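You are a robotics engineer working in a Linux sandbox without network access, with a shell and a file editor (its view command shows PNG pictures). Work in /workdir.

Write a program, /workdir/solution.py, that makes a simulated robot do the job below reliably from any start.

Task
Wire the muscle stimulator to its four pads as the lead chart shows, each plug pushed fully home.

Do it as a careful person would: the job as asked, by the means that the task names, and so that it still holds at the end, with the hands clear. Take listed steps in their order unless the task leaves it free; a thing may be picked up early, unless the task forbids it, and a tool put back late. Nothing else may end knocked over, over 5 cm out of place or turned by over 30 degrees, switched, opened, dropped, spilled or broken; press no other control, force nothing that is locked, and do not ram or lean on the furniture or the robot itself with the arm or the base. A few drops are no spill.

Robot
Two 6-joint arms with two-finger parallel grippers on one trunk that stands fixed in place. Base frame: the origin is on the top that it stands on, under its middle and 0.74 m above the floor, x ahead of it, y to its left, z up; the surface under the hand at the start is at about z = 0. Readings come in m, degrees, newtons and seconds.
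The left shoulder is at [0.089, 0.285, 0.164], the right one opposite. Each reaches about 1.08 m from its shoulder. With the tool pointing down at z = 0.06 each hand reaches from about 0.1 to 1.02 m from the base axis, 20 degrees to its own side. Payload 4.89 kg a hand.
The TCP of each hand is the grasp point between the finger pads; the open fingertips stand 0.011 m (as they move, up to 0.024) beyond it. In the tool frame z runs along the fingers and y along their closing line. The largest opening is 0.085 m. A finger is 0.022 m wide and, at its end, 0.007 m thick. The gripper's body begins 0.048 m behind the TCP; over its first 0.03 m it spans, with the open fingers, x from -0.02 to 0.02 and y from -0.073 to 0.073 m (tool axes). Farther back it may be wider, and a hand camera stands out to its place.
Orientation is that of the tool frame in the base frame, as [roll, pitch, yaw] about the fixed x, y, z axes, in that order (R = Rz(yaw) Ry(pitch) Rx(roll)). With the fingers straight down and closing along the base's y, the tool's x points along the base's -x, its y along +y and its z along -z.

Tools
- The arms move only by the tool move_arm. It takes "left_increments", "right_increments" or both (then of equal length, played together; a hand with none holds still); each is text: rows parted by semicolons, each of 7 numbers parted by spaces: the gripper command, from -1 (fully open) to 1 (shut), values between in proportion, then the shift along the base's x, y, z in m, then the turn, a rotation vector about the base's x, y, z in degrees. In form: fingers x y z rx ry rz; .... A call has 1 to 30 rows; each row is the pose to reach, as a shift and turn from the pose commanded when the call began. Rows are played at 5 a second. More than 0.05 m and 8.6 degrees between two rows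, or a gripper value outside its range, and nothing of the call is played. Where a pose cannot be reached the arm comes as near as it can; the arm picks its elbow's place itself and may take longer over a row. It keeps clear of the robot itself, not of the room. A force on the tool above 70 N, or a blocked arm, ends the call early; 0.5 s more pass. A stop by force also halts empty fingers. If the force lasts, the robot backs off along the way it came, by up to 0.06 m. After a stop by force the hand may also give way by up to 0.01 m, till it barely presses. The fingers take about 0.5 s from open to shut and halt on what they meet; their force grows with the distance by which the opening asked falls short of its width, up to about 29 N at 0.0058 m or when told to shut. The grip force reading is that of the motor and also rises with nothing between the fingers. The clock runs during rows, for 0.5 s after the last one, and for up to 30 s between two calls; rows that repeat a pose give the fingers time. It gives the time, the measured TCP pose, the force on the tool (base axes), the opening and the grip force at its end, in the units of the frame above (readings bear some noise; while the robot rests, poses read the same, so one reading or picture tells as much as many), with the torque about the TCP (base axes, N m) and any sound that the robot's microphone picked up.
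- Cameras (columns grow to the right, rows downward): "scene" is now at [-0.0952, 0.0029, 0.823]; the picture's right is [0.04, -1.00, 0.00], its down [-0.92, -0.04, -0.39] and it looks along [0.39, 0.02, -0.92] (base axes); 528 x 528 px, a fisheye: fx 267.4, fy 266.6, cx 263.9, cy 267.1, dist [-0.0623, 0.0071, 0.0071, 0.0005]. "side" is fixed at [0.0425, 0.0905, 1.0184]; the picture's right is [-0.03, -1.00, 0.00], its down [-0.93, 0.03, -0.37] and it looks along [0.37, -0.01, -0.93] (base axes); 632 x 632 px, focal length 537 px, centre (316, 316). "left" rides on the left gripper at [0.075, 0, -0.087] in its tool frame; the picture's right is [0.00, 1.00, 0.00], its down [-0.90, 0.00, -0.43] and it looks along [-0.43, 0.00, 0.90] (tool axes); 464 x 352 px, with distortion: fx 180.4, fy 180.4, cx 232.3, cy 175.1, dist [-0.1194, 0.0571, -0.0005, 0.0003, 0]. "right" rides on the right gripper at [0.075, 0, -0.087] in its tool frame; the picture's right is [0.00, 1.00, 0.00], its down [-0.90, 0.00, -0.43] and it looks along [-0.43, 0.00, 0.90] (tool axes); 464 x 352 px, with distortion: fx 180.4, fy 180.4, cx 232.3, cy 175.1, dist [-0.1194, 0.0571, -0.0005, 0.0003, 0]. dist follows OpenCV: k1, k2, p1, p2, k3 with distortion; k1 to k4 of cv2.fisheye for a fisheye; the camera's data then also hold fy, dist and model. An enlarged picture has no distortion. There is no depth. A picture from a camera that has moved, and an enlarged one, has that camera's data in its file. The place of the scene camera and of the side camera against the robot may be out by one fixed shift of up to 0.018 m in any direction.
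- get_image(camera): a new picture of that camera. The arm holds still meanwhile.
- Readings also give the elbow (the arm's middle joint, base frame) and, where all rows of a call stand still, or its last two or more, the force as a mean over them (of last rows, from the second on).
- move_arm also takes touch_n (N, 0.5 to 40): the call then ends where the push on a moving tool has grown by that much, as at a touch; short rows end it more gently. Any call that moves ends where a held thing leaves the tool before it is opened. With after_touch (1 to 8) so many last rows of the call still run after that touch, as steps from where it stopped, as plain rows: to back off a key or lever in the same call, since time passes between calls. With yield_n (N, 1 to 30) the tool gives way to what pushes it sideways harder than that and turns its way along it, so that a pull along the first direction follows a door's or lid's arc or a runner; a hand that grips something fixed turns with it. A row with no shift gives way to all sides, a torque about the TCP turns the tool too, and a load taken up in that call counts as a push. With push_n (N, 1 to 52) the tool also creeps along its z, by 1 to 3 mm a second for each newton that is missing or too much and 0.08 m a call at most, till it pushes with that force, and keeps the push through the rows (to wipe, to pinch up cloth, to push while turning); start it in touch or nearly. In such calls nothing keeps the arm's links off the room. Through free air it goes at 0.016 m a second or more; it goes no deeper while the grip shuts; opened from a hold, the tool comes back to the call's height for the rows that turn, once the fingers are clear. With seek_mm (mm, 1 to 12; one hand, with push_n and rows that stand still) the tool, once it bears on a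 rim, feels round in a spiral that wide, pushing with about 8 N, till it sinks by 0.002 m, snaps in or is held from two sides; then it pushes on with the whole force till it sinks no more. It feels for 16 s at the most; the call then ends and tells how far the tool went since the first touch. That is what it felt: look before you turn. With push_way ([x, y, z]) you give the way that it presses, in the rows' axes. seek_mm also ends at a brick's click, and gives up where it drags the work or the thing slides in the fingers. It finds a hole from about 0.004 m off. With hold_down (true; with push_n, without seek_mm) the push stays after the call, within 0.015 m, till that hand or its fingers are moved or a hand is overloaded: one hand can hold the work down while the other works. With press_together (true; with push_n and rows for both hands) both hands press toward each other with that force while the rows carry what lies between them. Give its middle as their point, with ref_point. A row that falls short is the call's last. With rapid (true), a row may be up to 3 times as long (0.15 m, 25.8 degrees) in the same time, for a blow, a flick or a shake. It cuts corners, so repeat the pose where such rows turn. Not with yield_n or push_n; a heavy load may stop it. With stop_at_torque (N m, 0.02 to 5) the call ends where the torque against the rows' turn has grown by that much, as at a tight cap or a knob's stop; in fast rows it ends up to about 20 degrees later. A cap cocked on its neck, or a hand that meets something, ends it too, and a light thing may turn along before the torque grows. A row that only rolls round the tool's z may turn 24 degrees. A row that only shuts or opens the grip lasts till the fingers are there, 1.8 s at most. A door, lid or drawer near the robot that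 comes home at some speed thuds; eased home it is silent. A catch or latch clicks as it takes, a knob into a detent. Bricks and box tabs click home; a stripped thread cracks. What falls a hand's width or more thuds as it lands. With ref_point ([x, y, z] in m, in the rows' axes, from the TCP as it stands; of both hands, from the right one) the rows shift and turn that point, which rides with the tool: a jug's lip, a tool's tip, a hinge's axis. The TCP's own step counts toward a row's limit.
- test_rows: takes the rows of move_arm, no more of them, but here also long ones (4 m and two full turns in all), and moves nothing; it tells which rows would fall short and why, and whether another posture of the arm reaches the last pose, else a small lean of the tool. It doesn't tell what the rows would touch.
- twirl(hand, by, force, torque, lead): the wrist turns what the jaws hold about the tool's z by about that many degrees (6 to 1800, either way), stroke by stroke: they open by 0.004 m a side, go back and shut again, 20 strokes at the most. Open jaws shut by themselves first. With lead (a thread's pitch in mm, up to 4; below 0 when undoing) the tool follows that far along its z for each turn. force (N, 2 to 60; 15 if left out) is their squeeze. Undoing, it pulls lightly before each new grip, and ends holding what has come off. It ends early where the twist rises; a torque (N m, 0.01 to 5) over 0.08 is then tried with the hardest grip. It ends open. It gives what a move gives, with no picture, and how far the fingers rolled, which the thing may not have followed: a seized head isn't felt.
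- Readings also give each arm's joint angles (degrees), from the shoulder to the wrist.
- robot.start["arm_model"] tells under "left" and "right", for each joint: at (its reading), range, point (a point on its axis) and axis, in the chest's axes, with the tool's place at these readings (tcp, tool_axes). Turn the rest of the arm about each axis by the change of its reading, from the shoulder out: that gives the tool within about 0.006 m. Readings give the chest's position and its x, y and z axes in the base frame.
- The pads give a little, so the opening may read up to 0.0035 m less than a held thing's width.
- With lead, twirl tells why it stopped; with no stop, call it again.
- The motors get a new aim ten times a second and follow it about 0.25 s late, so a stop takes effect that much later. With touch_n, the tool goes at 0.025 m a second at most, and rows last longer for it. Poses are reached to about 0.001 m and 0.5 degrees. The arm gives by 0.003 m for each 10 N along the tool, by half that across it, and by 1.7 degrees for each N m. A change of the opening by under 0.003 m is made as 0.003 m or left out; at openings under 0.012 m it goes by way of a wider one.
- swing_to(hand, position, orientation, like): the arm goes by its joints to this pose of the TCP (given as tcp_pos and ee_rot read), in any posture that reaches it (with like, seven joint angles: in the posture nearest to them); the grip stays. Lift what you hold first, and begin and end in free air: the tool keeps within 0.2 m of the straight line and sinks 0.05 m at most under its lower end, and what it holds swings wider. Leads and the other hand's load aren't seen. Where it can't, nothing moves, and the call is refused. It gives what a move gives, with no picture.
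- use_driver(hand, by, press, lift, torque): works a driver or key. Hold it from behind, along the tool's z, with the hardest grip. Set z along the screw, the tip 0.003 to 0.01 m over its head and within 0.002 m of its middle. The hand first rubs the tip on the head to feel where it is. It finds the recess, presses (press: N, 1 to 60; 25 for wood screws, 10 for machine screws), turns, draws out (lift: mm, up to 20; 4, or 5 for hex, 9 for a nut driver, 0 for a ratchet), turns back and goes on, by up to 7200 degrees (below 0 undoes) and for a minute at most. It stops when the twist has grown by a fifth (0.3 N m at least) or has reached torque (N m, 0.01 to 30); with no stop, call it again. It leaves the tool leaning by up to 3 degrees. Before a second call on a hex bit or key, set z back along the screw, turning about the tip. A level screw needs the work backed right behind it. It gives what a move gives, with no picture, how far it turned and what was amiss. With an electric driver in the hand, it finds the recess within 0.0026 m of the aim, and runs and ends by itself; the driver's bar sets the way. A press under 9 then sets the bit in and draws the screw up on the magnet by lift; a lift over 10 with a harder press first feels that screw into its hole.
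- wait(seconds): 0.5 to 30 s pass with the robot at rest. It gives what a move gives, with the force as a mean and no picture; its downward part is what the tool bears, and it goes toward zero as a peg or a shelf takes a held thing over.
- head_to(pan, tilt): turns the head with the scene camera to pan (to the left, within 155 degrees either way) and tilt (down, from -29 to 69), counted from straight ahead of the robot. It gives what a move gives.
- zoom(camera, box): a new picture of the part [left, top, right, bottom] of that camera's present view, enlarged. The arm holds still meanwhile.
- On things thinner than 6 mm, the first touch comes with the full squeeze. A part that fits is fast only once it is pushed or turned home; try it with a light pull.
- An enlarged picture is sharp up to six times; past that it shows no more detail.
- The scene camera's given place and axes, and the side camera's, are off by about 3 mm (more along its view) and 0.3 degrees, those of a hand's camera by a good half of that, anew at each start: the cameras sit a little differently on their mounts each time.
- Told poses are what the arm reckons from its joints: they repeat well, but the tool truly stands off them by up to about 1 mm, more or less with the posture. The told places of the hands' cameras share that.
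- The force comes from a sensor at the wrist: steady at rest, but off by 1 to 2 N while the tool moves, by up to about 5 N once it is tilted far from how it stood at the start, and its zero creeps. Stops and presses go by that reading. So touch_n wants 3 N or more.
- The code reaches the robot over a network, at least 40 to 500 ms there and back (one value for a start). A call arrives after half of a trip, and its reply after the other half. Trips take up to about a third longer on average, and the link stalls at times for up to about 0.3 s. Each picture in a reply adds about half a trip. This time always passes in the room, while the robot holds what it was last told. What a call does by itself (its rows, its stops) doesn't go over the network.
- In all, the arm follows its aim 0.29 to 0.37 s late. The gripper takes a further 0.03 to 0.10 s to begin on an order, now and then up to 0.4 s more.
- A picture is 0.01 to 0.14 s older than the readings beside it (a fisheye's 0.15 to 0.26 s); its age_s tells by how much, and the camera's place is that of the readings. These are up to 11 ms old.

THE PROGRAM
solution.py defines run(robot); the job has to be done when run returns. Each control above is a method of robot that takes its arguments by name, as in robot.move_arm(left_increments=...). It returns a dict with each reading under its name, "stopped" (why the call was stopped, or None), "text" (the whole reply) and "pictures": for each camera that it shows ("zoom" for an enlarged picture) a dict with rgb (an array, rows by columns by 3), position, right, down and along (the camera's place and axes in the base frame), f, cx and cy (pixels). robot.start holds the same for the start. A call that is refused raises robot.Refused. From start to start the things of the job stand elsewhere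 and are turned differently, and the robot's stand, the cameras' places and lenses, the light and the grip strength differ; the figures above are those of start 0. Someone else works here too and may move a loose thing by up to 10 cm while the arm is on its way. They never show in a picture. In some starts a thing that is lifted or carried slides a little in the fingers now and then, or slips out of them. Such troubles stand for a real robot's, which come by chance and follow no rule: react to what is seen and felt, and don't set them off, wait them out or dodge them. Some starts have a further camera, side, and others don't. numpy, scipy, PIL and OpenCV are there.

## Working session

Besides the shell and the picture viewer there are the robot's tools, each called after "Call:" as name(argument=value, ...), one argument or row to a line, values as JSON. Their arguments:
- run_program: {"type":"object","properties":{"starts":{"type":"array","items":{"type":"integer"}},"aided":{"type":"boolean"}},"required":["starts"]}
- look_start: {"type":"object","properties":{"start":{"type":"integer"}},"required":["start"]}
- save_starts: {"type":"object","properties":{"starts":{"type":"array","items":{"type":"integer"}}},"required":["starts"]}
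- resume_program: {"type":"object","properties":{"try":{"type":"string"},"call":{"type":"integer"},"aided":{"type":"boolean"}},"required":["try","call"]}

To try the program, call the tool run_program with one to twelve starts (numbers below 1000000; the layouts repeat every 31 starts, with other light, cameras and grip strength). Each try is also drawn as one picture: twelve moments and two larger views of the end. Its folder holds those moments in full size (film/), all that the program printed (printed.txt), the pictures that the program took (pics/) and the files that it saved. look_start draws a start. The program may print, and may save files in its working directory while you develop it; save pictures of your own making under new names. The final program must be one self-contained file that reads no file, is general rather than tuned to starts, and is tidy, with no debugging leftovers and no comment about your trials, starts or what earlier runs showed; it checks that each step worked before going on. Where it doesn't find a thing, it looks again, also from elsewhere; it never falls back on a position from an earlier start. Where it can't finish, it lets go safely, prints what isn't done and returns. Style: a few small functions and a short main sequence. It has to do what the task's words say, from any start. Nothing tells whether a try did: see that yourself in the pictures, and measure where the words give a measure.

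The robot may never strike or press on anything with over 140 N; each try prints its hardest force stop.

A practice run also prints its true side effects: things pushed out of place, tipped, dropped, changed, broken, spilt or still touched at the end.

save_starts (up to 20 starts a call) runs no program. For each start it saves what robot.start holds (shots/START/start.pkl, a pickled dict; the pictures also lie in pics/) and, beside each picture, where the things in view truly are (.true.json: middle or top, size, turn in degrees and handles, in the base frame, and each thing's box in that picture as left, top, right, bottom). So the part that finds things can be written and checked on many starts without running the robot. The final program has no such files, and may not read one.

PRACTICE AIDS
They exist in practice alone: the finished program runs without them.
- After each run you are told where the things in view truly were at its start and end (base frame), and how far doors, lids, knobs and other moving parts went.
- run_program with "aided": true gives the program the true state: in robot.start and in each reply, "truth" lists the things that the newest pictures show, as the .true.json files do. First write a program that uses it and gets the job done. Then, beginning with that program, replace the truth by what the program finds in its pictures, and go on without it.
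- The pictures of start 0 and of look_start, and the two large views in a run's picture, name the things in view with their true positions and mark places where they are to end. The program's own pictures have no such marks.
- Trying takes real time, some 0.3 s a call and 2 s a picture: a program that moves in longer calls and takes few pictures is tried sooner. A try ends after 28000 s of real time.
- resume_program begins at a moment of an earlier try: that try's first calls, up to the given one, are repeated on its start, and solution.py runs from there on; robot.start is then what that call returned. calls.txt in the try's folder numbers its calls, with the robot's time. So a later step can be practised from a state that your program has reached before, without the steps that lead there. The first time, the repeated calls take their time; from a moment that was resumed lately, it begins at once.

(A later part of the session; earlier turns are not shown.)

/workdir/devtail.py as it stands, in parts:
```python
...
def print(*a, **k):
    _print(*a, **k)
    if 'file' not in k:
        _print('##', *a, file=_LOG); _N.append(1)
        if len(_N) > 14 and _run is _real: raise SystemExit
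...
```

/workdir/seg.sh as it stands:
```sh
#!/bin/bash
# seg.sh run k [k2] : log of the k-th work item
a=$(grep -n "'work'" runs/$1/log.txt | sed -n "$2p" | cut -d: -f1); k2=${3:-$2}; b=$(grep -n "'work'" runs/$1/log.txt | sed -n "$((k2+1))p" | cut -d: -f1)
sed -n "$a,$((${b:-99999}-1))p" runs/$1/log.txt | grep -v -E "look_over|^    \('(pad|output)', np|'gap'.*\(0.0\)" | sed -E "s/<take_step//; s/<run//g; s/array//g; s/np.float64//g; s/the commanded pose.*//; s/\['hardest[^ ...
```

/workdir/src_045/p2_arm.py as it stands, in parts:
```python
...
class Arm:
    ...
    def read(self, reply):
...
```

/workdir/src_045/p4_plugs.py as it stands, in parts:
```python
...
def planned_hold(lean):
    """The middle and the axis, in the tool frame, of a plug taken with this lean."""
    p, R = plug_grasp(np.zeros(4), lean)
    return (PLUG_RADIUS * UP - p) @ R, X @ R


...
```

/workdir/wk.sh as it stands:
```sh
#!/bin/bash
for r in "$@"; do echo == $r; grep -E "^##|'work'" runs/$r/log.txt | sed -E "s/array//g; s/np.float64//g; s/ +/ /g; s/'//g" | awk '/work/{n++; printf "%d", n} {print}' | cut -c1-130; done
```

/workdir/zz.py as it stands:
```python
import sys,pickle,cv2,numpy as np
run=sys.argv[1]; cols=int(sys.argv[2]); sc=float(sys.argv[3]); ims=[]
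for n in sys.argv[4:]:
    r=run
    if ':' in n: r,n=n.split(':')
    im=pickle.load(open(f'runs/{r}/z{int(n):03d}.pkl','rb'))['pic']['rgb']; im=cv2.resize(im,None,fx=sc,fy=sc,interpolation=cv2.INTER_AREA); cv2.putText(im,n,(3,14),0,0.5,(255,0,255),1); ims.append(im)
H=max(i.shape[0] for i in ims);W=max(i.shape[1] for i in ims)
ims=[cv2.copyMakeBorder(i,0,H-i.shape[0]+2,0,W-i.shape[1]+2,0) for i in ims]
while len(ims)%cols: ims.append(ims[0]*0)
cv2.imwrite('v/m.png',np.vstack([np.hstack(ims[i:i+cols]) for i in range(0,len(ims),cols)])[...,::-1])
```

Call:
run_program(
  starts=[44,82,50,36,37,13],
  aided=true,
)

```text
start 44: the program ran to its end; ended at 925 s after 429 calls; force stops 0; side effects: none; picture: runs/045_start44/film.png
truly, at the start (base frame, m): red lead middle [0.284, 0.053, 0.003]; red plug middle [0.151, 0.12, 0.006], turned -107.0 degrees; red plug middle [0.137, 0.075, 0.006], turned -107.0 degrees; blue lead middle [0.352, 0.022, 0.002]; blue plug middle [0.207, 0.057, 0.006], turned -95.0 degrees; blue plug middle [0.203, 0.011, 0.006], turned -95.0 degrees; yellow lead middle [0.257, 0.631, 0.004]; yellow plug middle [0.121, 0.688, 0.006], turned -105.0 degrees; yellow plug middle [0.11, 0.643, 0.006], turned -105.0 degrees; green lead middle [0.407, 0.706, 0.002]; green plug middle [0.273, 0.64, 0.006], turned -55.0 degrees; green plug middle [0.299, 0.603, 0.006], turned -55.0 degrees; lead chart middle [0.61, 0.289, 0.089], turned -92.0 degrees; clear tube middle [0.345, -0.175, 0.064], turned 180.0 degrees; pad board middle [0.285, 0.228, 0.014], turned -88.0 degrees; clear tube middle [0.345, -0.235, 0.064], turned 180.0 degrees
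truly, at the end (base frame, m): red lead middle [0.293, 0.384, 0.058]; red plug middle [0.246, 0.271, 0.04], turned -47.0 degrees; red plug middle [0.291, 0.521, 0.036], turned 93.0 degrees; blue lead middle [0.34, 0.332, 0.074]; blue plug middle [0.324, 0.184, 0.04], turned 132.0 degrees; blue plug middle [0.293, 0.477, 0.036], turned 93.0 degrees; yellow lead middle [0.299, 0.301, 0.043]; yellow plug middle [0.295, 0.433, 0.036], turned -87.0 degrees; yellow plug middle [0.25, 0.181, 0.04], turned -47.0 degrees; green lead middle [0.281, 0.325, 0.031]; green plug middle [0.32, 0.274, 0.04], turned -158.0 degrees; green plug middle [0.298, 0.389, 0.036], turned 93.0 degrees
yellow lead: there is no room for the hand

start 82: the program ran to its end; ended at 1500 s after 643 calls; force stops 0; side effects: none; picture: runs/045_start82/film.png
truly, at the start (base frame, m): red lead middle [0.214, 0.085, 0.006]; red plug middle [0.081, 0.15, 0.006], turned -108.0 degrees; red plug middle [0.067, 0.106, 0.006], turned -108.0 degrees; blue lead middle [0.287, -0.014, 0.002]; blue plug middle [0.138, -0.02, 0.006], turned -79.0 degrees; blue plug middle [0.147, -0.065, 0.006], turned -79.0 degrees; yellow lead middle [0.218, 0.663, 0.002]; yellow plug middle [0.088, 0.613, 0.006], turned -76.0 degrees; yellow plug middle [0.099, 0.568, 0.006], turned -76.0 degrees; green lead middle [0.42, 0.653, 0.002]; green plug middle [0.271, 0.664, 0.006], turned -86.0 degrees; green plug middle [0.275, 0.619, 0.006], turned -86.0 degrees; lead chart middle [0.473, 0.238, 0.089], turned -78.0 degrees; clear tube middle [0.295, -0.175, 0.064], turned 180.0 degrees; clear tube middle [0.295, -0.235, 0.064], turned 180.0 degrees; pad board middle [0.253, 0.209, 0.014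], turned -90.0 degrees
truly, at the end (base frame, m): red lead middle [0.27, 0.391, 0.072]; red plug middle [0.245, 0.505, 0.036], turned -79.0 degrees; red plug middle [0.215, 0.256, 0.04], turned 126.0 degrees; blue lead middle [0.356, 0.219, 0.037]; blue plug middle [0.301, 0.081, 0.008], turned -20.0 degrees; blue plug middle [0.288, 0.166, 0.04], turned -65.0 degrees; yellow lead middle [0.177, 0.292, 0.038]; yellow plug middle [0.214, 0.166, 0.04], turned 84.0 degrees; yellow plug middle [0.26, 0.418, 0.036], turned -79.0 degrees; green lead middle [0.339, 0.152, 0.019]; green plug middle [0.193, 0.068, 0.006], turned -88.0 degrees; green plug middle [0.289, 0.256, 0.04], turned -23.0 degrees
red lead: a cord lies across its plug
red lead: a cord lies across its plug
green lead: the green lead is not where it was
green lead: the green lead is not where it was
green lead: it is not in the fingers
green lead: it is not in the fingers
green lead: it is not in the fingers
blue lead: there is no room to put its plug in
blue lead: there is no room to put its plug in

start 50: the program ran to its end; ended at 1296 s after 537 calls; force stops 0; side effects: none; picture: runs/045_start50/film.png
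truly, at the start (base frame, m): red lead middle [0.379, -0.03, 0.002]; red plug middle [0.232, -0.051, 0.006], turned -73.0 degrees; red plug middle [0.245, -0.095, 0.006], turned -73.0 degrees; blue lead middle [0.229, -0.163, 0.002]; blue plug middle [0.084, -0.127, 0.006], turned -95.0 degrees; blue plug middle [0.081, -0.173, 0.006], turned -95.0 degrees; yellow lead middle [0.464, 0.561, 0.002]; yellow plug middle [0.327, 0.62, 0.006], turned -104.0 degrees; yellow plug middle [0.315, 0.575, 0.006], turned -104.0 degrees; green lead middle [0.354, 0.493, 0.002]; green plug middle [0.225, 0.499, 0.006], turned -111.0 degrees; green plug middle [0.209, 0.457, 0.006], turned -111.0 degrees; lead chart middle [0.546, 0.176, 0.089], turned -101.0 degrees; pad board middle [0.23, 0.103, 0.014], turned -99.0 degrees; muscle stimulator middle [0.306, 0.354, 0.037], turned -90.0 degrees; clear tube middle [0.295, -0.275, 0.064], turned 180.0 degrees
truly, at the end (base frame, m): red lead middle [0.225, 0.312, 0.029]; red plug middle [0.286, 0.424, 0.036], turned -97.0 degrees; red plug middle [0.2, 0.153, 0.04], turned 143.0 degrees; blue lead middle [0.275, 0.223, 0.034]; blue plug middle [0.259, 0.052, 0.04], turned -102.0 degrees; blue plug middle [0.28, 0.38, 0.036], turned -97.0 degrees; yellow lead middle [0.163, 0.211, 0.033]; yellow plug middle [0.186, 0.064, 0.04], turned -108.0 degrees; yellow plug middle [0.274, 0.336, 0.036], turned -97.0 degrees; green lead middle [0.225, 0.257, 0.037]; green plug middle [0.273, 0.141, 0.04], turned -48.0 degrees; green plug middle [0.269, 0.293, 0.036], turned 83.0 degrees
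green lead: the left arm did not get there: stopped in row 14 (left hand): the held thing left the tool; the commanded pose is now the measured one
green lead: a cord lies across its plug

start 36: the program ran to its end; ended at 884 s after 433 calls; force stops 0; side effects: none; picture: runs/045_start36/film.png
truly, at the start (base frame, m): red lead middle [0.409, -0.076, 0.002]; red plug middle [0.283, 0.004, 0.006], turned -113.0 degrees; red plug middle [0.264, -0.038, 0.006], turned -113.0 degrees; blue lead middle [0.305, -0.141, 0.002]; blue plug middle [0.172, -0.099, 0.006], turned -115.0 degrees; blue plug middle [0.153, -0.141, 0.006], turned -115.0 degrees; yellow lead middle [0.306, 0.641, 0.002]; yellow plug middle [0.164, 0.686, 0.006], turned -99.0 degrees; yellow plug middle [0.157, 0.641, 0.006], turned -99.0 degrees; green lead middle [0.474, 0.59, 0.002]; green plug middle [0.325, 0.58, 0.006], turned -78.0 degrees; green plug middle [0.335, 0.536, 0.006], turned -78.0 degrees; clear tube middle [0.345, -0.225, 0.064], turned 180.0 degrees; lead chart middle [0.499, 0.282, 0.089], turned -108.0 degrees; clear tube middle [0.345, -0.285, 0.064], turned 180.0 degrees; pad board middle [0.236, 0.157, 0.014], turned -85.0 degrees
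truly, at the end (base frame, m): red lead middle [0.178, 0.325, 0.025]; red plug middle [0.279, 0.458, 0.036], turned 98.0 degrees; red plug middle [0.195, 0.198, 0.04], turned -65.0 degrees; blue lead middle [0.293, 0.275, 0.059]; blue plug middle [0.285, 0.415, 0.036], turned -83.0 degrees; blue plug middle [0.277, 0.115, 0.04], turned 167.0 degrees; yellow lead middle [0.177, 0.239, 0.035]; yellow plug middle [0.291, 0.371, 0.036], turned 97.0 degrees; yellow plug middle [0.203, 0.109, 0.04], turned -45.0 degrees; green lead middle [0.295, 0.335, 0.059]; green plug middle [0.296, 0.328, 0.036], turned -82.0 degrees; green plug middle [0.269, 0.205, 0.04], turned -52.0 degrees

start 37: the program ran to its end; ended at 1067 s after 478 calls; force stops 0; side effects: none; picture: runs/045_start37/film.png
truly, at the start (base frame, m): red lead middle [0.207, 0.025, 0.002]; red plug middle [0.103, 0.129, 0.006], turned -122.0 degrees; red plug middle [0.072, 0.095, 0.006], turned -129.0 degrees; blue lead middle [0.305, -0.044, 0.003]; blue plug middle [0.16, 0.007, 0.006], turned -99.0 degrees; blue plug middle [0.159, -0.041, 0.006], turned -107.0 degrees; yellow lead middle [0.459, 0.841, 0.002]; yellow plug middle [0.309, 0.837, 0.006], turned -80.0 degrees; yellow plug middle [0.318, 0.792, 0.006], turned -80.0 degrees; green lead middle [0.326, 0.636, 0.002]; green plug middle [0.187, 0.659, 0.006], turned -106.0 degrees; green plug middle [0.175, 0.616, 0.006], turned -106.0 degrees; clear tube middle [0.295, -0.125, 0.064], turned 180.0 degrees; clear tube middle [0.295, -0.185, 0.064], turned 180.0 degrees; yellow ball middle [0.215, -0.125, 0.017], turned 180.0 degrees; clear tube middle [0.295, -0.245, 0.064], turned 180.0 degrees
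truly, at the end (base frame, m): red lead middle [0.268, 0.447, 0.07]; red plug middle [0.203, 0.298, 0.04], turned -29.0 degrees; red plug middle [0.281, 0.566, 0.036], turned 78.0 degrees; blue lead middle [0.267, 0.388, 0.068]; blue plug middle [0.282, 0.211, 0.04], turned -59.0 degrees; blue plug middle [0.273, 0.523, 0.036], turned -102.0 degrees; yellow lead middle [0.257, 0.349, 0.073]; yellow plug middle [0.208, 0.208, 0.041], turned 88.0 degrees; yellow plug middle [0.264, 0.479, 0.036], turned -101.0 degrees; green lead middle [0.262, 0.428, 0.068]; green plug middle [0.277, 0.301, 0.04], turned -28.0 degrees; green plug middle [0.255, 0.436, 0.036], turned -102.0 degrees
yellow lead: there is no room to put its plug in

start 13: the program ran to its end; ended at 1231 s after 474 calls; force stops 0; side effects: none; picture: runs/045_start13/film.png
truly, at the start (base frame, m): red lead middle [0.284, 0.053, 0.003]; red plug middle [0.151, 0.12, 0.006], turned -107.0 degrees; red plug middle [0.137, 0.075, 0.006], turned -107.0 degrees; blue lead middle [0.352, 0.022, 0.002]; blue plug middle [0.207, 0.057, 0.006], turned -95.0 degrees; blue plug middle [0.203, 0.011, 0.006], turned -95.0 degrees; yellow lead middle [0.257, 0.631, 0.004]; yellow plug middle [0.11, 0.643, 0.006], turned -105.0 degrees; green lead middle [0.407, 0.706, 0.002]; green plug middle [0.273, 0.64, 0.006], turned -55.0 degrees; green plug middle [0.299, 0.603, 0.006], turned -55.0 degrees; muscle stimulator middle [0.361, 0.46, 0.037], turned -87.0 degrees; lead chart middle [0.61, 0.289, 0.089], turned -92.0 degrees; pad board middle [0.285, 0.228, 0.014], turned -88.0 degrees; clear tube middle [0.345, -0.175, 0.064], turned 180.0 degrees; clear tube middle [0.345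, -0.235, 0.064], turned 180.0 degrees
truly, at the end (base frame, m): red lead middle [0.301, 0.384, 0.051]; red plug middle [0.246, 0.272, 0.04], turned -43.0 degrees; red plug middle [0.29, 0.52, 0.036], turned 93.0 degrees; blue lead middle [0.338, 0.334, 0.076]; blue plug middle [0.323, 0.185, 0.04], turned 132.0 degrees; blue plug middle [0.293, 0.476, 0.036], turned 93.0 degrees; yellow lead middle [0.271, 0.314, 0.057]; yellow plug middle [0.295, 0.433, 0.036], turned 92.0 degrees; green lead middle [0.239, 0.369, 0.048]; green plug middle [0.32, 0.275, 0.041], turned 33.0 degrees; green plug middle [0.297, 0.388, 0.036], turned 91.0 degrees
green lead: the left arm did not get there: stopped in row 20 (left hand): the held thing left the tool; the commanded pose is now the measured one
green lead: another cord lies between the fingers
green lead: another cord lies between the fingers
```

```bash
cd /workdir; for r in 82 50 13 37 44 36; do ./wk.sh 045_start$r; done; grep -c caught runs/045*/log.txt
```

```text
== 045_start82
1 (work, red, [pad, output], slide_back, ([0.288, 0.446, 0. , 6. ]), ((0.04),))
2 (work, red, [pad, output], move_lead, ([ 0.1155, 0.142 , 0. , 160. ]), )
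3 (work, red, [pad, output], plug_in, ([ 0.138, 0.1 , 0. , 170. ]), (pad, left, 48))
4 (work, red, [output], plug_in, ([ 0.168 , 0.0025, 0. , 230. ]), (output, left, -20))
## red lead: a cord lies across its plug
5 (work, red, [output], move_lead, ([ 0.207 , 0.0445, 0. , 40. ]), )
6 (work, red, [output], plug_in, ([ 0.2715, 0.0175, 0. , 250. ]), (output, left, -12))
## red lead: a cord lies across its plug
7 (work, red, [output], move_lead, ([ 0.285, 0.055, 0. , 70. ]), )
8 (work, red, [output], move_lead, ([ 0.471, -0.038, 0. , 310. ]), )
9 (work, green, [pad, output], move_lead, ([ 0.5235, 0.6745, 0. , 140. ]), )
10 (work, green, [pad, output], plug_in, ([ 0.15 , 0.0655, 0. , 160. ]), (pad, left, 48))
11 (work, green, [output], move_lead, ([ 0.1905, 0.085 , 0. , 180. ]), )
## green lead: the green lead is not where it was
12 (work, green, [output], move_lead, ([ 0.1905, 0.085 , 0. , 180. ]), )
## green lead: the green lead is not where it was
13 (work, green, [output], move_lead, ([0.2685, 0.085 , 0. , 0. ]), )
## green lead: it is not in the fingers
14 (work, green, [output], move_lead, ([ 0.336 , 0.1045, 0.008 , 30. ]), )
## green lead: it is not in the fingers
15 (work, green, [output], move_lead, ([0.225 , 0.0835, 0. , 0. ]), )
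## green lead: it is not in the fingers
16 (work, blue, [pad, output], move_lead, ([0.375, 0.025, 0. , 0. ]), )
17 (work, blue, [pad, output], plug_in, ([ 0.351, -0.014, 0. , 180. ]), (pad, right, 48))
18 (work, blue, [output], move_lead, ([ 0.3915, 0.0355, 0. , 280. ]), )
19 (work, blue, [output], plug_in, ([ 0.504 , -0.0845, 0. , 330. ]), (output, right, -20))
## blue lead: there is no room to put its plug in
20 (work, blue, [output], plug_in, ([ 0.504 , -0.0845, 0. , 330. ]), (output, right, -20))
## blue lead: there is no room to put its plug in
21 (work, blue, [output], move_lead, ([ 0.474, -0.065, 0. , 140. ]), )
22 (work, blue, [output], move_lead, ([ 0.3795, -0.086 , 0. , 300. ]), )
23 (work, yellow, [pad, output], move_lead, ([ 0.2985, 0.694 , 0. , 30. ]), )
24 (work, yellow, [pad, output], move_lead, ([ 0.567, 0.007, 0. , 140. ]), )
25 (work, yellow, [pad, output], move_lead, ([ 0.6 , 0.01, 0. , 80. ]), )
26 (work, yellow, [pad, output], plug_in, ([ 0.2175, -0.0605, 0. , 200. ]), (pad, right, 42))
27 (work, yellow, [output], move_lead, ([ 0.252, -0.05 , 0. , 290. ]), )
28 (work, yellow, [output], plug_in, ([ 0.3825, -0.05 , 0. , 310. ]), (output, right, -5))
29 (work, red, [output], move_lead, ([ 0.522 , -0.0035, 0. , 330. ]), )
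30 (work, red, [output], plug_in, ([ 0.369 , 0.0295, 0. , 270. ]), (output, left, -12))
31 (work, green, [output], move_lead, ([0.24 , 0.0715, 0. , 0. ]), )
== 045_start50
1 (work, green, [pad, output], slide_back, ([0.304, 0.352, 0. , 0. ]), ((0.04),))
2 (work, green, [pad, output], move_lead, ([ 0.255, 0.484, 0. , 160. ]), )
## green lead: the left arm did not get there: stopped in row 14 (left hand): the held thing left the tool; the commanded pose is 
3 (work, green, [pad, output], move_lead, ([ 0.207 , -0.0965, 0. , 40. ]), )
4 (work, red, [pad, output], move_lead, ([ 0.4785, -0.023 , 0. , 50. ]), )
5 (work, red, [pad, output], plug_in, ([ 0.3675, -0.122 , 0. , 280. ]), (pad, right, 48))
6 (work, red, [output], move_lead, ([ 0.4185, 0.064 , 0. , 150. ]), )
7 (work, red, [output], move_lead, ([ 0.1485, 0.289 , 0. , 90. ]), )
8 (work, red, [output], plug_in, ([ 0.3915, -0.1055, 0. , 340. ]), (output, right, -5))
9 (work, green, [pad, output], move_lead, ([ 0.399, -0.029, 0. , 90. ]), )
10 (work, green, [pad, output], plug_in, ([ 0.4005, -0.1265, 0. , 130. ]), (pad, left, 36))
## green lead: a cord lies across its plug
11 (work, blue, [pad, output], plug_in, ([ 0.087, -0.131, 0. , 170. ]), (pad, left, 36))
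12 (work, blue, [output], plug_in, ([ 0.0915, -0.1865, 0. , 210. ]), (output, left, -12))
13 (work, yellow, [pad, output], move_lead, ([ 0.552 , 0.5125, 0. , 10. ]), )
14 (work, yellow, [pad, output], plug_in, ([ 0.2235, -0.17 , 0. , 210. ]), (pad, right, 48))
15 (work, yellow, [output], plug_in, ([ 0.2475, -0.0605, 0. , 250. ]), (output, right, 7))
16 (work, green, [pad, output], move_lead, ([ 0.621 , -0.2375, 0. , 60. ]), )
17 (work, green, [pad, output], plug_in, ([ 0.3375, -0.104 , 0. , 150. ]), (pad, left, 48))
18 (work, green, [output], plug_in, ([ 0.3615, -0.176 , 0. , 240. ]), (output, right, 16))
== 045_start13
1 (work, yellow, [pad, output], move_lead, ([ 0.1635, 0.676 , 0. , 160. ]), )
2 (work, red, [pad, output], plug_in, ([ 0.153, 0.118, 0. , 160. ]), (pad, left, 48))
3 (work, red, [output], plug_in, ([ 0.138, 0.07 , 0. , 160. ]), (output, left, 7))
4 (work, green, [pad, output], move_lead, ([ 0.48 , 0.7735, 0. , 170. ]), )
## green lead: the left arm did not get there: stopped in row 20 (left hand): the held thing left the tool; the commanded pose is 
5 (work, green, [pad, output], move_lead, ([ 0.2565, -0.092 , 0. , 140. ]), )
6 (work, green, [pad, output], plug_in, ([ 0.153, -0.095, 0. , 200. ]), (pad, right, 42))
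7 (work, green, [output], move_lead, ([ 0.291, 0.04 , 0. , 290. ]), )
## green lead: another cord lies between the fingers
8 (work, green, [output], move_lead, ([ 0.2805, 0.076 , 0. , 110. ]), )
## green lead: another cord lies between the fingers
9 (work, green, [output], move_lead, ([ 0.279 , 0.1225, 0.008 , 60. ]), )
10 (work, green, [output], plug_in, ([ 0.1605, 0.01 , 0. , 340. ]), (output, right, 7))
11 (work, blue, [pad, output], plug_in, ([ 0.21 , 0.058, 0. , 180. ]), (pad, left, 48))
12 (work, blue, [output], plug_in, ([ 0.2055, 0.013 , 0. , 200. ]), (output, left, -5))
13 (work, yellow, [pad, output], move_lead, ([ 0.648 , 0.0625, 0. , 130. ]), )
14 (work, yellow, [pad, output], plug_in, ([ 0.4155, -0.002 , 0. , 130. ]), (pad, left, 42))
15 (work, yellow, [output], plug_in, ([ 0.348 , 0.0715, 0. , 250. ]), (output, left, -12))
== 045_start37
1 (work, green, [pad, output], slide_back, ([ 0.292, 0.49 , 0. , -3. ]), ((0.04),))
2 (work, green, [pad, output], move_lead, ([ 0.4335, 0.637 , 0. , 90. ]), )
3 (work, red, [pad, output], plug_in, ([ 0.1065, 0.127 , 0. , 150. ]), (pad, left, 48))
4 (work, red, [output], plug_in, ([ 0.072 , 0.0955, 0. , 210. ]), (output, left, 16))
5 (work, green, [pad, output], plug_in, ([ 0.4035, 0.0685, 0. , 140. ]), (pad, left, 48))
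6 (work, green, [output], plug_in, ([ 0.375, 0.046, 0. , 280. ]), (output, left, -20))
7 (work, blue, [pad, output], plug_in, ([ 0.1665, 0.0085, 0. , 180. ]), (pad, left, 48))
8 (work, blue, [output], plug_in, ([ 0.1725, -0.0515, 0. , 230. ]), (output, left, 16))
9 (work, yellow, [pad, output], move_lead, ([ 0.543, 0.829, 0. , 20. ]), )
10 (work, yellow, [pad, output], plug_in, ([ 0.249, 0.073, 0. , 180. ]), (pad, right, 36))
11 (work, yellow, [output], move_lead, ([ 0.3285, 0.1315, 0. , 270. ]), )
12 (work, yellow, [output], plug_in, ([ 0.4155, 0.0655, 0. , 300. ]), (output, left, -20))
## yellow lead: there is no room to put its plug in
13 (work, yellow, [output], plug_in, ([ 0.417 , 0.0655, 0. , 300. ]), (output, left, -12))
== 045_start44
1 (work, yellow, [pad, output], move_lead, ([ 0.156, 0.679, 0. , 170. ]), )
2 (work, red, [pad, output], plug_in, ([ 0.153, 0.118, 0. , 160. ]), (pad, left, 48))
3 (work, red, [output], plug_in, ([ 0.138 , 0.0715, 0. , 160. ]), (output, left, 7))
4 (work, green, [pad, output], move_lead, ([ 0.495 , 0.7345, 0. , 50. ]), )
5 (work, green, [pad, output], plug_in, ([ 0.174 , -0.0905, 0. , 210. ]), (pad, right, 42))
6 (work, green, [output], plug_in, ([ 0.2055, -0.0275, 0. , 230. ]), (output, right, 7))
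7 (work, blue, [pad, output], plug_in, ([ 0.21 , 0.058, 0. , 170. ]), (pad, left, 48))
8 (work, blue, [output], plug_in, ([ 0.2025, 0.0085, 0. , 200. ]), (output, left, -5))
9 (work, yellow, [pad, output], move_lead, ([ 0.6555, 0.0295, 0. , 40. ]), )
## yellow lead: there is no room for the hand
10 (work, yellow, [pad, output], move_lead, ([ 0.6 , 0.0715, 0. , 60. ]), )
11 (work, yellow, [pad, output], plug_in, ([ 0.3525, 0.0445, 0. , 130. ]), (pad, left, 48))
12 (work, yellow, [output], plug_in, ([ 0.441 , -0.0545, 0. , 300. ]), (output, right, -5))
== 045_start36
1 (work, red, [pad, output], slide_back, ([0.316, 0.396, 0. , 3. ]), ((0.04),))
2 (work, red, [pad, output], plug_in, ([ 0.2685, -0.041 , 0. , 160. ]), (pad, left, 48))
3 (work, red, [output], plug_in, ([ 0.2985, 0.004 , 0. , 240. ]), (output, left, -12))
4 (work, green, [pad, output], move_lead, ([ 0.5685, 0.6265, 0. , 150. ]), )
5 (work, green, [pad, output], move_lead, ([ 0.6075, 0.0505, 0. , 120. ]), )
6 (work, green, [pad, output], plug_in, ([ 0.48 , 0.037, 0. , 140. ]), (pad, left, 55))
7 (work, green, [output], plug_in, ([ 0.429, -0.008, 0. , 310. ]), (output, right, 7))
8 (work, blue, [pad, output], move_lead, ([ 0.4185, -0.146 , 0. , 90. ]), )
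9 (work, blue, [pad, output], plug_in, ([ 0.3585, -0.1175, 0. , 170. ]), (pad, left, 48))
10 (work, blue, [output], plug_in, ([ 0.351 , 0.0025, 0. , 250. ]), (output, left, -12))
11 (work, yellow, [pad, output], move_lead, ([0.39 , 0.604, 0. , 0. ]), )
12 (work, yellow, [pad, output], move_lead, ([ 0.5895, -0.0155, 0. , 150. ]), )
13 (work, yellow, [pad, output], plug_in, ([ 0.4635, -0.092 , 0. , 200. ]), (pad, right, 55))
14 (work, yellow, [output], plug_in, ([ 0.3735, -0.074 , 0. , 300. ]), (output, right, 7))
runs/045_start13/log.txt:0
runs/045_start36/log.txt:0
runs/045_start37/log.txt:0
runs/045_start44/log.txt:0
runs/045_start50/log.txt:0
runs/045_start82/log.txt:0
```

```bash
cd /workdir && python sv.py 045_start82 4 5 6 8 11 13 15 19 31; W=170 ./seg.sh 045_start82 11 15 | grep -v retire
```

```text
 ('work', 'green', ['output'], 'move_lead', ([ 0.1905, 0.085 , 0. , 180. ]), '')
224 t520 travel<pinch<move_lead l [0.2172 0.1188 0.1234] [-177, 35, -163] F [2.2, -0.3, -1.5] w 0.0256 0.0 
225 t522 travel<pinch<move_lead l [0.135 0.0851 0.0995] [-180, 35, -180] F [2.6, -0.4, -1.3] w 0.0256 0.2 
226 z074 look<sight<pinch left real 589
## green lead: the green lead is not where it was
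227 t523 grip<release<let_go l [0.135 0.0852 0.0995] [180, 35, -180] F [2.7, -0.5, -1.4] w 0.0256 0.0 
228 t525 let_go<withdraw l [0.1058 0.0856 0.2106] [-180, 35, -180] F [2.1, -0.1, -1.5] w 0.0256 0.0 
 ('landing', 'left', ([ 0.1905, 0.085 , 0. , 180. ]), (0, -35), 0, (([ 0.415, -0.09 , 0. , 105. ]), 180))
 ('state', {'red': ['pad'], 'blue': [], 'yellow': [], 'green': ['pad']})
 ('work', 'green', ['output'], 'move_lead', ([ 0.1905, 0.085 , 0. , 180. ]), '')
234 t545 travel<pinch<move_lead l [0.2167 0.0945 0.144 ] [-180, 34, -169] F [2.1, -0.5, -0.4] w 0.0256 0.1 
235 t546 travel<pinch<move_lead l [0.1345 0.0852 0.0991] [180, 35, -180] F [2.6, -0.2, -1.8] w 0.0256 0.0 
236 z078 look<sight<pinch left real 612
## green lead: the green lead is not where it was
237 t548 grip<release<let_go l [0.1345 0.085 0.0993] [180, 35, -180] F [2.7, -0.1, -1.8] w 0.0256 0.1 
238 t550 let_go<withdraw l [0.1057 0.0848 0.2108] [-180, 35, 180] F [2.4, -0.1, -1.4] w 0.0256 0.0 
 ('landing', 'right', ([0.2685, 0.085 , 0. , 0. ]), (0, 20), (0.07807811294241697), (([ 0.415, -0.09 , 0. , 150. ]), 45))
 ('state', {'red': ['pad'], 'blue': [], 'yellow': [], 'green': ['pad']})
 ('work', 'green', ['output'], 'move_lead', ([0.2685, 0.085 , 0. , 0. ]), '')
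244 t568 travel<pinch<move_lead r [0.2283 0.1059 0.1616] [-177, -18, -9] F [1.4, 1.2, 0.3] w 0.0198 0.0 
245 t570 travel<pinch<move_lead r [0.2405 0.085 0.111 ] [180, -20, 0] F [1.3, 0.3, 0.9] w 0.0198 0.0 
246 z082 look<sight<pinch right real 634
247 t571 come_down<pinch<move_lead r [0.2646 0.0833 0.0465] [180, -20, 6] F [1.2, 1.1, 0.8] w 0.0198 0.1 
248 t574 come_down<pinch<move_lead r [0.2682 0.0822 0.0275] [180, -20, 6] F [1.2, -0.2, 1.9] w 0.0195 0.1 row 6 (right hand): TOUCH; the 
249 z083 look<pinch<move_lead right real 637
250 t575 grip<take<pinch r [0.2682 0.0832 0.0275] [-180, -20, 6] F [0.7, 0.5, 0.8] w 0.0006 30.2 
## green lead: it is not in the fingers
251 t576 grip<release<let_go r [0.2682 0.0828 0.0276] [-180, -20, 6] F [1.1, -1.2, 1.4] w 0.0259 0.0 
252 t578 let_go<withdraw r [0.2511 0.081 0.1443] [-180, -20, 6] F [1.2, 1.4, -0.4] w 0.0259 0.1 
 ('landing', 'right', ([ 0.336 , 0.1045, 0.008 , 30. ]), (180, 0), (0.1471356166012826), (([ 0.14, 0.06, 0. , 90. ]), 180))
 ('state', {'red': ['pad'], 'blue': [], 'yellow': [], 'green': ['pad']})
 ('work', 'green', ['output'], 'move_lead', ([ 0.336 , 0.1045, 0.008 , 30. ]), '')
258 t599 travel<pinch<move_lead r [0.3242 0.1141 0.151 ] [-180, 0, -148] F [0.0, 0.7, 0.3] w 0.0198 0.1 
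259 t600 travel<pinch<move_lead r [0.336 0.1048 0.1215] [180, 0, -150] F [0.6, 1.1, 0.8] w 0.0198 0.1 
260 z087 look<sight<pinch right real 660
261 t602 come_down<pinch<move_lead r [0.335 0.1042 0.0524] [180, 0, -150] F [1.3, 0.3, 0.9] w 0.0198 0.1 
262 t604 come_down<pinch<move_lead r [0.3353 0.1036 0.0318] [180, 0, -150] F [-0.2, -1.7, 5.4] w 0.0198 0.2 
263 z088 look<pinch<move_lead right real 663
264 t606 grip<take<pinch r [0.3351 0.104 0.0316] [180, 0, -150] F [-0.5, 1.5, 3.2] w 0.0 24.0 
## green lead: it is not in the fingers
265 t607 grip<release<let_go r [0.3354 0.1036 0.0315] [180, 0, -150] F [0.9, -0.6, 3.3] w 0.0259 0.0 
266 t609 let_go<withdraw r [0.3348 0.1034 0.1505] [180, 0, -150] F [0.5, 0.4, 0.8] w 0.0259 0.1 
 ('landing', 'right', ([0.225 , 0.0835, 0. , 0. ]), (20, -20), (0.03308625232830241), (([ 0.44 , -0.065, 0. , 105. ]), -90))
 ('state', {'red': ['pad'], 'blue': [], 'yellow': [], 'green': ['pad']})
 ('work', 'green', ['output'], 'move_lead', ([0.225 , 0.0835, 0. , 0. ]), '')
272 t631 travel<pinch<move_lead r [0.2436 0.101 0.1424] [178, 19, 14] F [0.3, 0.8, -0.6] w 0.0198 0.0 
273 t632 travel<pinch<move_lead r [0.2513 0.093 0.1101] [180, 20, 20] F [0.7, 0.4, 0.4] w 0.0198 0.0 
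274 z092 look<sight<pinch right real 686
275 t634 come_down<pinch<move_lead r [0.2227 0.0819 0.0459] [180, 20, 20] F [0.1, 0.3, 0.6] w 0.0198 0.1 
276 t636 come_down<pinch<move_lead r [0.2193 0.0816 0.0296] [180, 20, 20] F [0.3, 0.2, 0.0] w 0.0198 0.1 row 6 (right hand): TOUCH; the 
277 z093 look<pinch<move_lead right real 690
278 t637 grip<take<pinch r [0.2199 0.0817 0.0308] [180, 20, 20] F [0.1, 1.2, 3.3] w 0.0 23.9 
## green lead: it is not in the fingers
279 t639 grip<release<let_go r [0.2199 0.0814 0.03 ] [180, 20, 20] F [0.4, -0.7, 0.2] w 0.0256 0.0 
280 t641 let_go<withdraw r [0.236 0.0868 0.1473] [-180, 20, 20] F [-0.1, 0.7, 0.2] w 0.0259 0.0 
 ('landing', 'right', ([0.375, 0.025, 0. , 0. ]), (0, 0), (0.24300871815499475), (([ 0.34 , -0.015, 0. , -15. ]), -90))
 ('state', {'red': ['pad'], 'blue': [], 'yellow': [], 'green': ['pad']})
```

View /workdir/v/m.png

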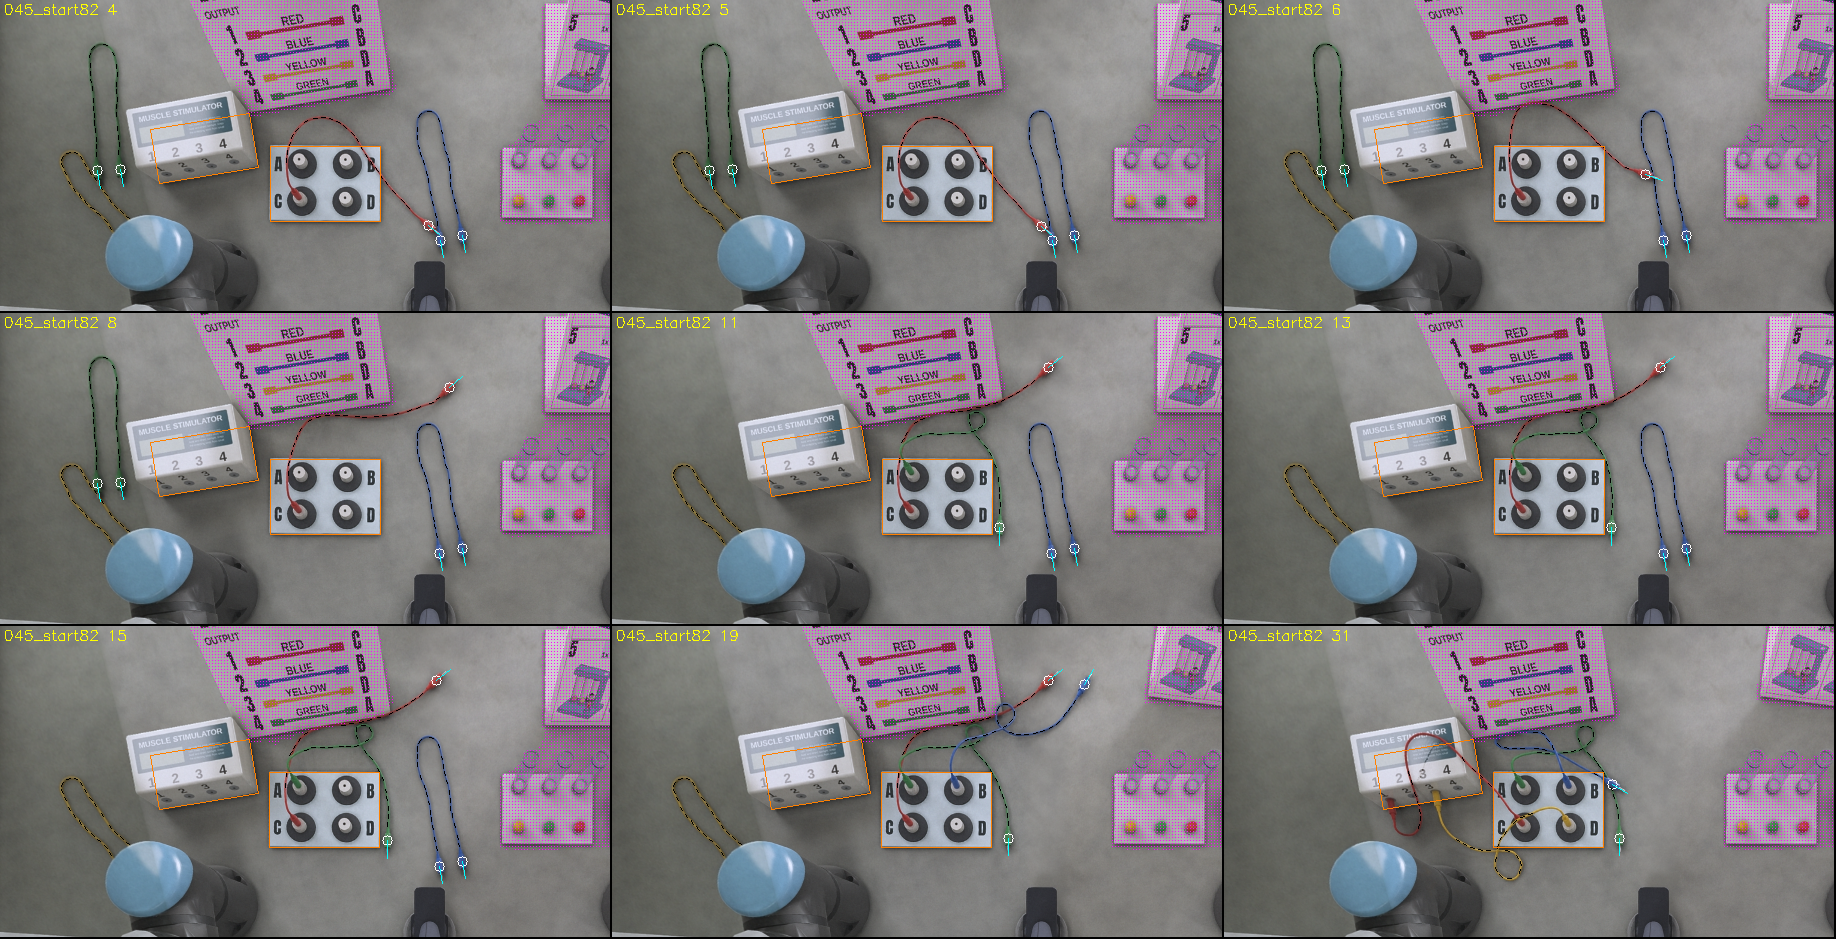

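```bash
cd /workdir && W=170 ./seg.sh 045_start82 1 | head -12; for r in 50 36 37; do W=170 ./seg.sh 045_start$r 1 | sed -n '1,7p'; done; cat > q.py <<'EOF'
import glob,re
from tv import *
for f in sorted(glob.glob('runs/04*/log.txt')):
    L=open(f).read().split('\n'); W=[i for i,l in enumerate(L) if "'work'" in l]+[len(L)]
    for k,(a,b) in enumerate(zip(W,W[1:]),1):
        m=re.search(r"'work', '(\w+)'.*'plug_in'.*\('output', '(\w+)', (-?\d+)\)",L[a])
        if not m or int(m.group(3))>-10: continue
        h=[l for l in L[a:b] if "'hold'" in l]
        if h:
            v=np.array(eval(re.search(r'array\((\[.*?\])',h[0]).group(1))); print(f.split('/')[1],k,m.groups(),(v-planned_hold(int(m.group(3)))[0])*1e3,[re.search(r"([-\d.]+)\)$",l).group(1) for l in L[a:b] if "'aside'" in l])
EOF
python q.py; grep -n "cord_beside" -A16 src/p1_vision.py | head -40; W=170 ./seg.sh 045_start82 4 6 | grep -E " z[0-9]|##"
```

```text
 ('work', 'red', ['pad', 'output'], 'slide_back', ([0.288, 0.446, 0. , 6. ]), ((0.04),))
27 t48 travel<slide_back r [0.1959 0.3027 0.4636] [-163, 27, -54] F [-1.7, -0.5, 1.4] w 0.0 22.8 
28 t52 travel<slide_back r [0.2063 0.4229 0.08 ] [-120, 0, 6] F [-3.0, -1.6, 3.2] w 0.0 22.8 
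29 t55 slide_back r [0.2027 0.4745 0.0538] [-120, 0, 6] F [-2.4, -1.2, 2.2] w 0.0 22.7 
30 t57 slide_back r [0.2091 0.4763 0.051 ] [-120, 0, 6] F [-2.4, -1.0, 2.2] w 0.0 23.2 row 5 (right hand): TOUCH; the 
31 t61 slide_back r [0.2462 0.4796 0.054 ] [-120, 0, 5] F [-13.6, -1.0, 3.2] w 0.0 23.4 
32 t63 grip<release<let_go r [0.2463 0.4794 0.0537] [-120, 0, 5] F [-2.1, -1.6, 2.3] w 0.0259 0.1 
33 t65 let_go<withdraw r [0.2546 0.4361 0.1494] [-120, 0, 6] F [-2.2, -0.6, 2.1] w 0.0259 0.0 
34 t70 travel<retire<withdraw r [0.1577 0.1779 0.5713] [-173, 24, -72] F [0.2, -0.8, 0.7] w 0.0259 0.0 
35 t74 travel<retire<withdraw r [-0.0396 -0.2129 0.6716] [-180, 0, -100] F [0.9, 0.4, 1.1] w 0.0259 0.0 
 ('landing', 'right', ([ 0.1155, 0.142 , 0. , 160. ]), (0, 0), (0.03820229431063997), (([0.165, 0.035, 0. , 0. ]), 180))
 ('state', {'red': [], 'blue': [], 'yellow': [], 'green': []})
 ('work', 'green', ['pad', 'output'], 'slide_back', ([0.304, 0.352, 0. , 0. ]), ((0.04),))
27 t52 travel<slide_back l [0.204 0.25 0.1164] [-126, -16, -3] F [-0.2, -0.5, 0.7] w 0.0 27.9 
28 t53 travel<slide_back l [0.191 0.3027 0.0823] [-120, -6, -10] F [-1.4, -0.4, 0.8] w 0.0 27.4 
29 t56 slide_back l [0.203 0.3537 0.0524] [-119, -6, -11] F [-1.7, -0.6, 0.5] w 0.0 27.2 
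30 t60 slide_back l [0.235 0.354 0.0519] [-119, -6, -11] F [-1.4, -1.2, 0.4] w 0.0 26.9 row 14 (left hand): TOUCH; the 
31 t64 slide_back l [0.2742 0.3544 0.0561] [-119, -6, -10] F [-11.6, 1.3, 1.4] w 0.0 27.2 
32 t66 grip<release<let_go l [0.2733 0.3547 0.0561] [-119, -5, -10] F [-4.6, 0.1, 2.2] w 0.0257 0.0 
 ('work', 'red', ['pad', 'output'], 'slide_back', ([0.316, 0.396, 0. , 3. ]), ((0.04),))
27 t43 travel<slide_back r [0.2014 0.2892 0.4218] [-162, 23, -49] F [0.5, 0.4, -0.2] w 0.0 26.2 
28 t46 travel<slide_back r [0.2154 0.3795 0.0857] [-130, 0, 3] F [0.2, 0.7, -1.0] w 0.0 26.8 
29 t50 slide_back r [0.212 0.4258 0.047 ] [-130, 0, 3] F [0.2, 0.3, -0.6] w 0.0 26.7 
30 t53 slide_back r [0.2421 0.4273 0.0469] [-130, 0, 3] F [-1.3, -0.1, -1.9] w 0.0 26.1 row 12 (right hand): TOUCH; the
31 t56 slide_back r [0.2797 0.4296 0.0521] [-130, 0, 2] F [-12.9, -2.5, 0.9] w 0.0 26.4 
32 t58 grip<release<let_go r [0.2798 0.4296 0.0521] [-130, 0, 2] F [-1.5, 0.4, -1.2] w 0.0259 0.0 
 ('work', 'green', ['pad', 'output'], 'slide_back', ([ 0.292, 0.49 , 0. , -3. ]), ((0.04),))
27 t52 travel<slide_back l [0.3739 0.328 0.3928] [161, -21, -125] F [-1.7, -0.3, -1.2] w 0.0 24.9 
28 t57 travel<slide_back l [0.1846 0.5763 0.1202] [125, -6, 7] F [-2.7, 2.1, 1.7] w 0.0 24.5 
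29 t58 travel<slide_back l [0.1838 0.5841 0.0817] [119, -6, 7] F [-3.3, 2.2, 1.5] w 0.0 24.5 
30 t62 slide_back l [0.1933 0.5331 0.053 ] [120, -6, 7] F [-3.2, 2.5, 1.3] w 0.0 24.4 
31 t65 slide_back l [0.2243 0.5317 0.0524] [120, -6, 7] F [-3.3, 2.2, 1.5] w 0.0 24.9 row 13 (left hand): TOUCH; the 
32 t69 slide_back l [0.2636 0.5308 0.057 ] [120, -6, 7] F [-14.7, 7.4, 3.8] w 0.0 24.3 
042_start15 2 ('red', 'left', '-12') [-1.  -0.   1.8] ['-0.1', '1.3']
042_start16 8 ('red', 'left', '-12') [-1.1  0.   1.6] ['0.3', '-0.7']
042_start16 14 ('blue', 'left', '-12') [-0.2  0.   0.9] ['0.8', '0.1']
042_start18 6 ('green', 'right', '-12') [-1.1  0.   0.3] ['0.6', '-0.8']
042_start45 9 ('green', 'left', '-12') [ 0.2  0.  -0.5] ['-0.1', '0.8']
042_start45 10 ('green', 'left', '-20') [ 0.3  0.  -0.7] ['-0.1', '2.4']
042_start45 14 ('blue', 'left', '-20') [-0.  -0.  -0.9] ['0.7', '1.7']
042_start45 17 ('yellow', 'left', '-12') [-1.2  0.  -0.1] ['0.4', '1.6']
042_start51 7 ('red', 'right', '-20') [-2.   0.   2.4] ['0.1', '0.2']
042_start51 14 ('blue', 'right', '-20') [-1.8  0.   2.6] ['-0.8', '0.3', '-1.3']
045_start13 15 ('yellow', 'left', '-12') [-1.1 -0.  -1. ] ['0.0', '-0.8']
045_start36 3 ('red', 'left', '-12') [-0.5 -0.   0.1] ['0.1', '-1.2']
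045_start36 10 ('blue', 'left', '-12') [-0.8  0.  -0.3] ['0.4', '-1.7']
045_start37 6 ('green', 'left', '-20') [-1.2 -0.   0.8] ['0.9', '0.7']
045_start37 12 ('yellow', 'left', '-20') [-2.   0.   1.1] ['-0.6']
045_start37 13 ('yellow', 'left', '-12') [-1.   0.   0.9] ['0.5', '0.1']
045_start50 12 ('blue', 'left', '-12') [-0.1  0.   0.9] ['-0.3', '-0.2']
045_start82 19 ('blue', 'right', '-20') [-1.4 -0.   2.4] ['-0.0']
045_start82 20 ('blue', 'right', '-20') [-1.2  0.   1.7] ['0.2']
045_start82 30 ('red', 'left', '-12') [-1.3  0.   2. ] ['0.6', '1.3']
343:def cord_beside(pic, middle, axis, colours, sides):
344-    """Whether a cord of one of these colours runs beside a lying lead, between these distances from it."""
345-    step = 0.0003
346-    u, v = np.moveaxis(grid((-0.02, -sides[1]), (0.02, sides[1]), step), -1, 0)
347-    view = top_view([pic], middle + u[..., None] * unit(axis * [1, 1, 0]) + v[..., None] * unit(np.cross(UP, axis)))
348-    return ((np.max([tint(view, colour) for colour in colours], 0) > 0.4) & (abs(v) >= sides[0])).sum() * step ** 2 > 1.2e-5
349-
350-
351-def finger_middle(pic, pose, opening, reach):
352-    """Where along the tool's y, within this reach of the TCP, the picture shows the middle between the two pads."""
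353-    step = 0.00005
354-    half = round((opening / 2 + 0.009 + reach) / step)
355-    y, z = np.meshgrid(np.arange(-half, half + 1) * step, np.linspace(-0.008, 0.018, 27))
356-    faces = sample(log_colours(pic).mean(-1), project(pic, pose[0] + np.dstack([0 * y + PAD_HALF, y, z]) @ pose[1].T))
357-    edges = np.sqrt(abs(ndimage.gaussian_filter1d(faces.mean(0), 3, order=1)))
358-    edges -= ndimage.gaussian_filter1d(edges, 20)
359-    shifts = np.arange(-round(reach / step), round(reach / step) + 1)
93 z034 look<sight<pick_plug left real 209
96 z035 look<pick_plug<plug_in left real 211
## red lead: a cord lies across its plug
106 z039 look<sight<pinch left real 237
109 z040 look<pinch<move_lead left real 240
125 z044 look<sight<pick_plug left real 310
128 z045 look<pick_plug<plug_in left real 313
## red lead: a cord lies across its plug
```

```bash
cd /workdir && python zz.py 045_start82 4 0.7 35 45 74 83
```

```text
(no output)
```

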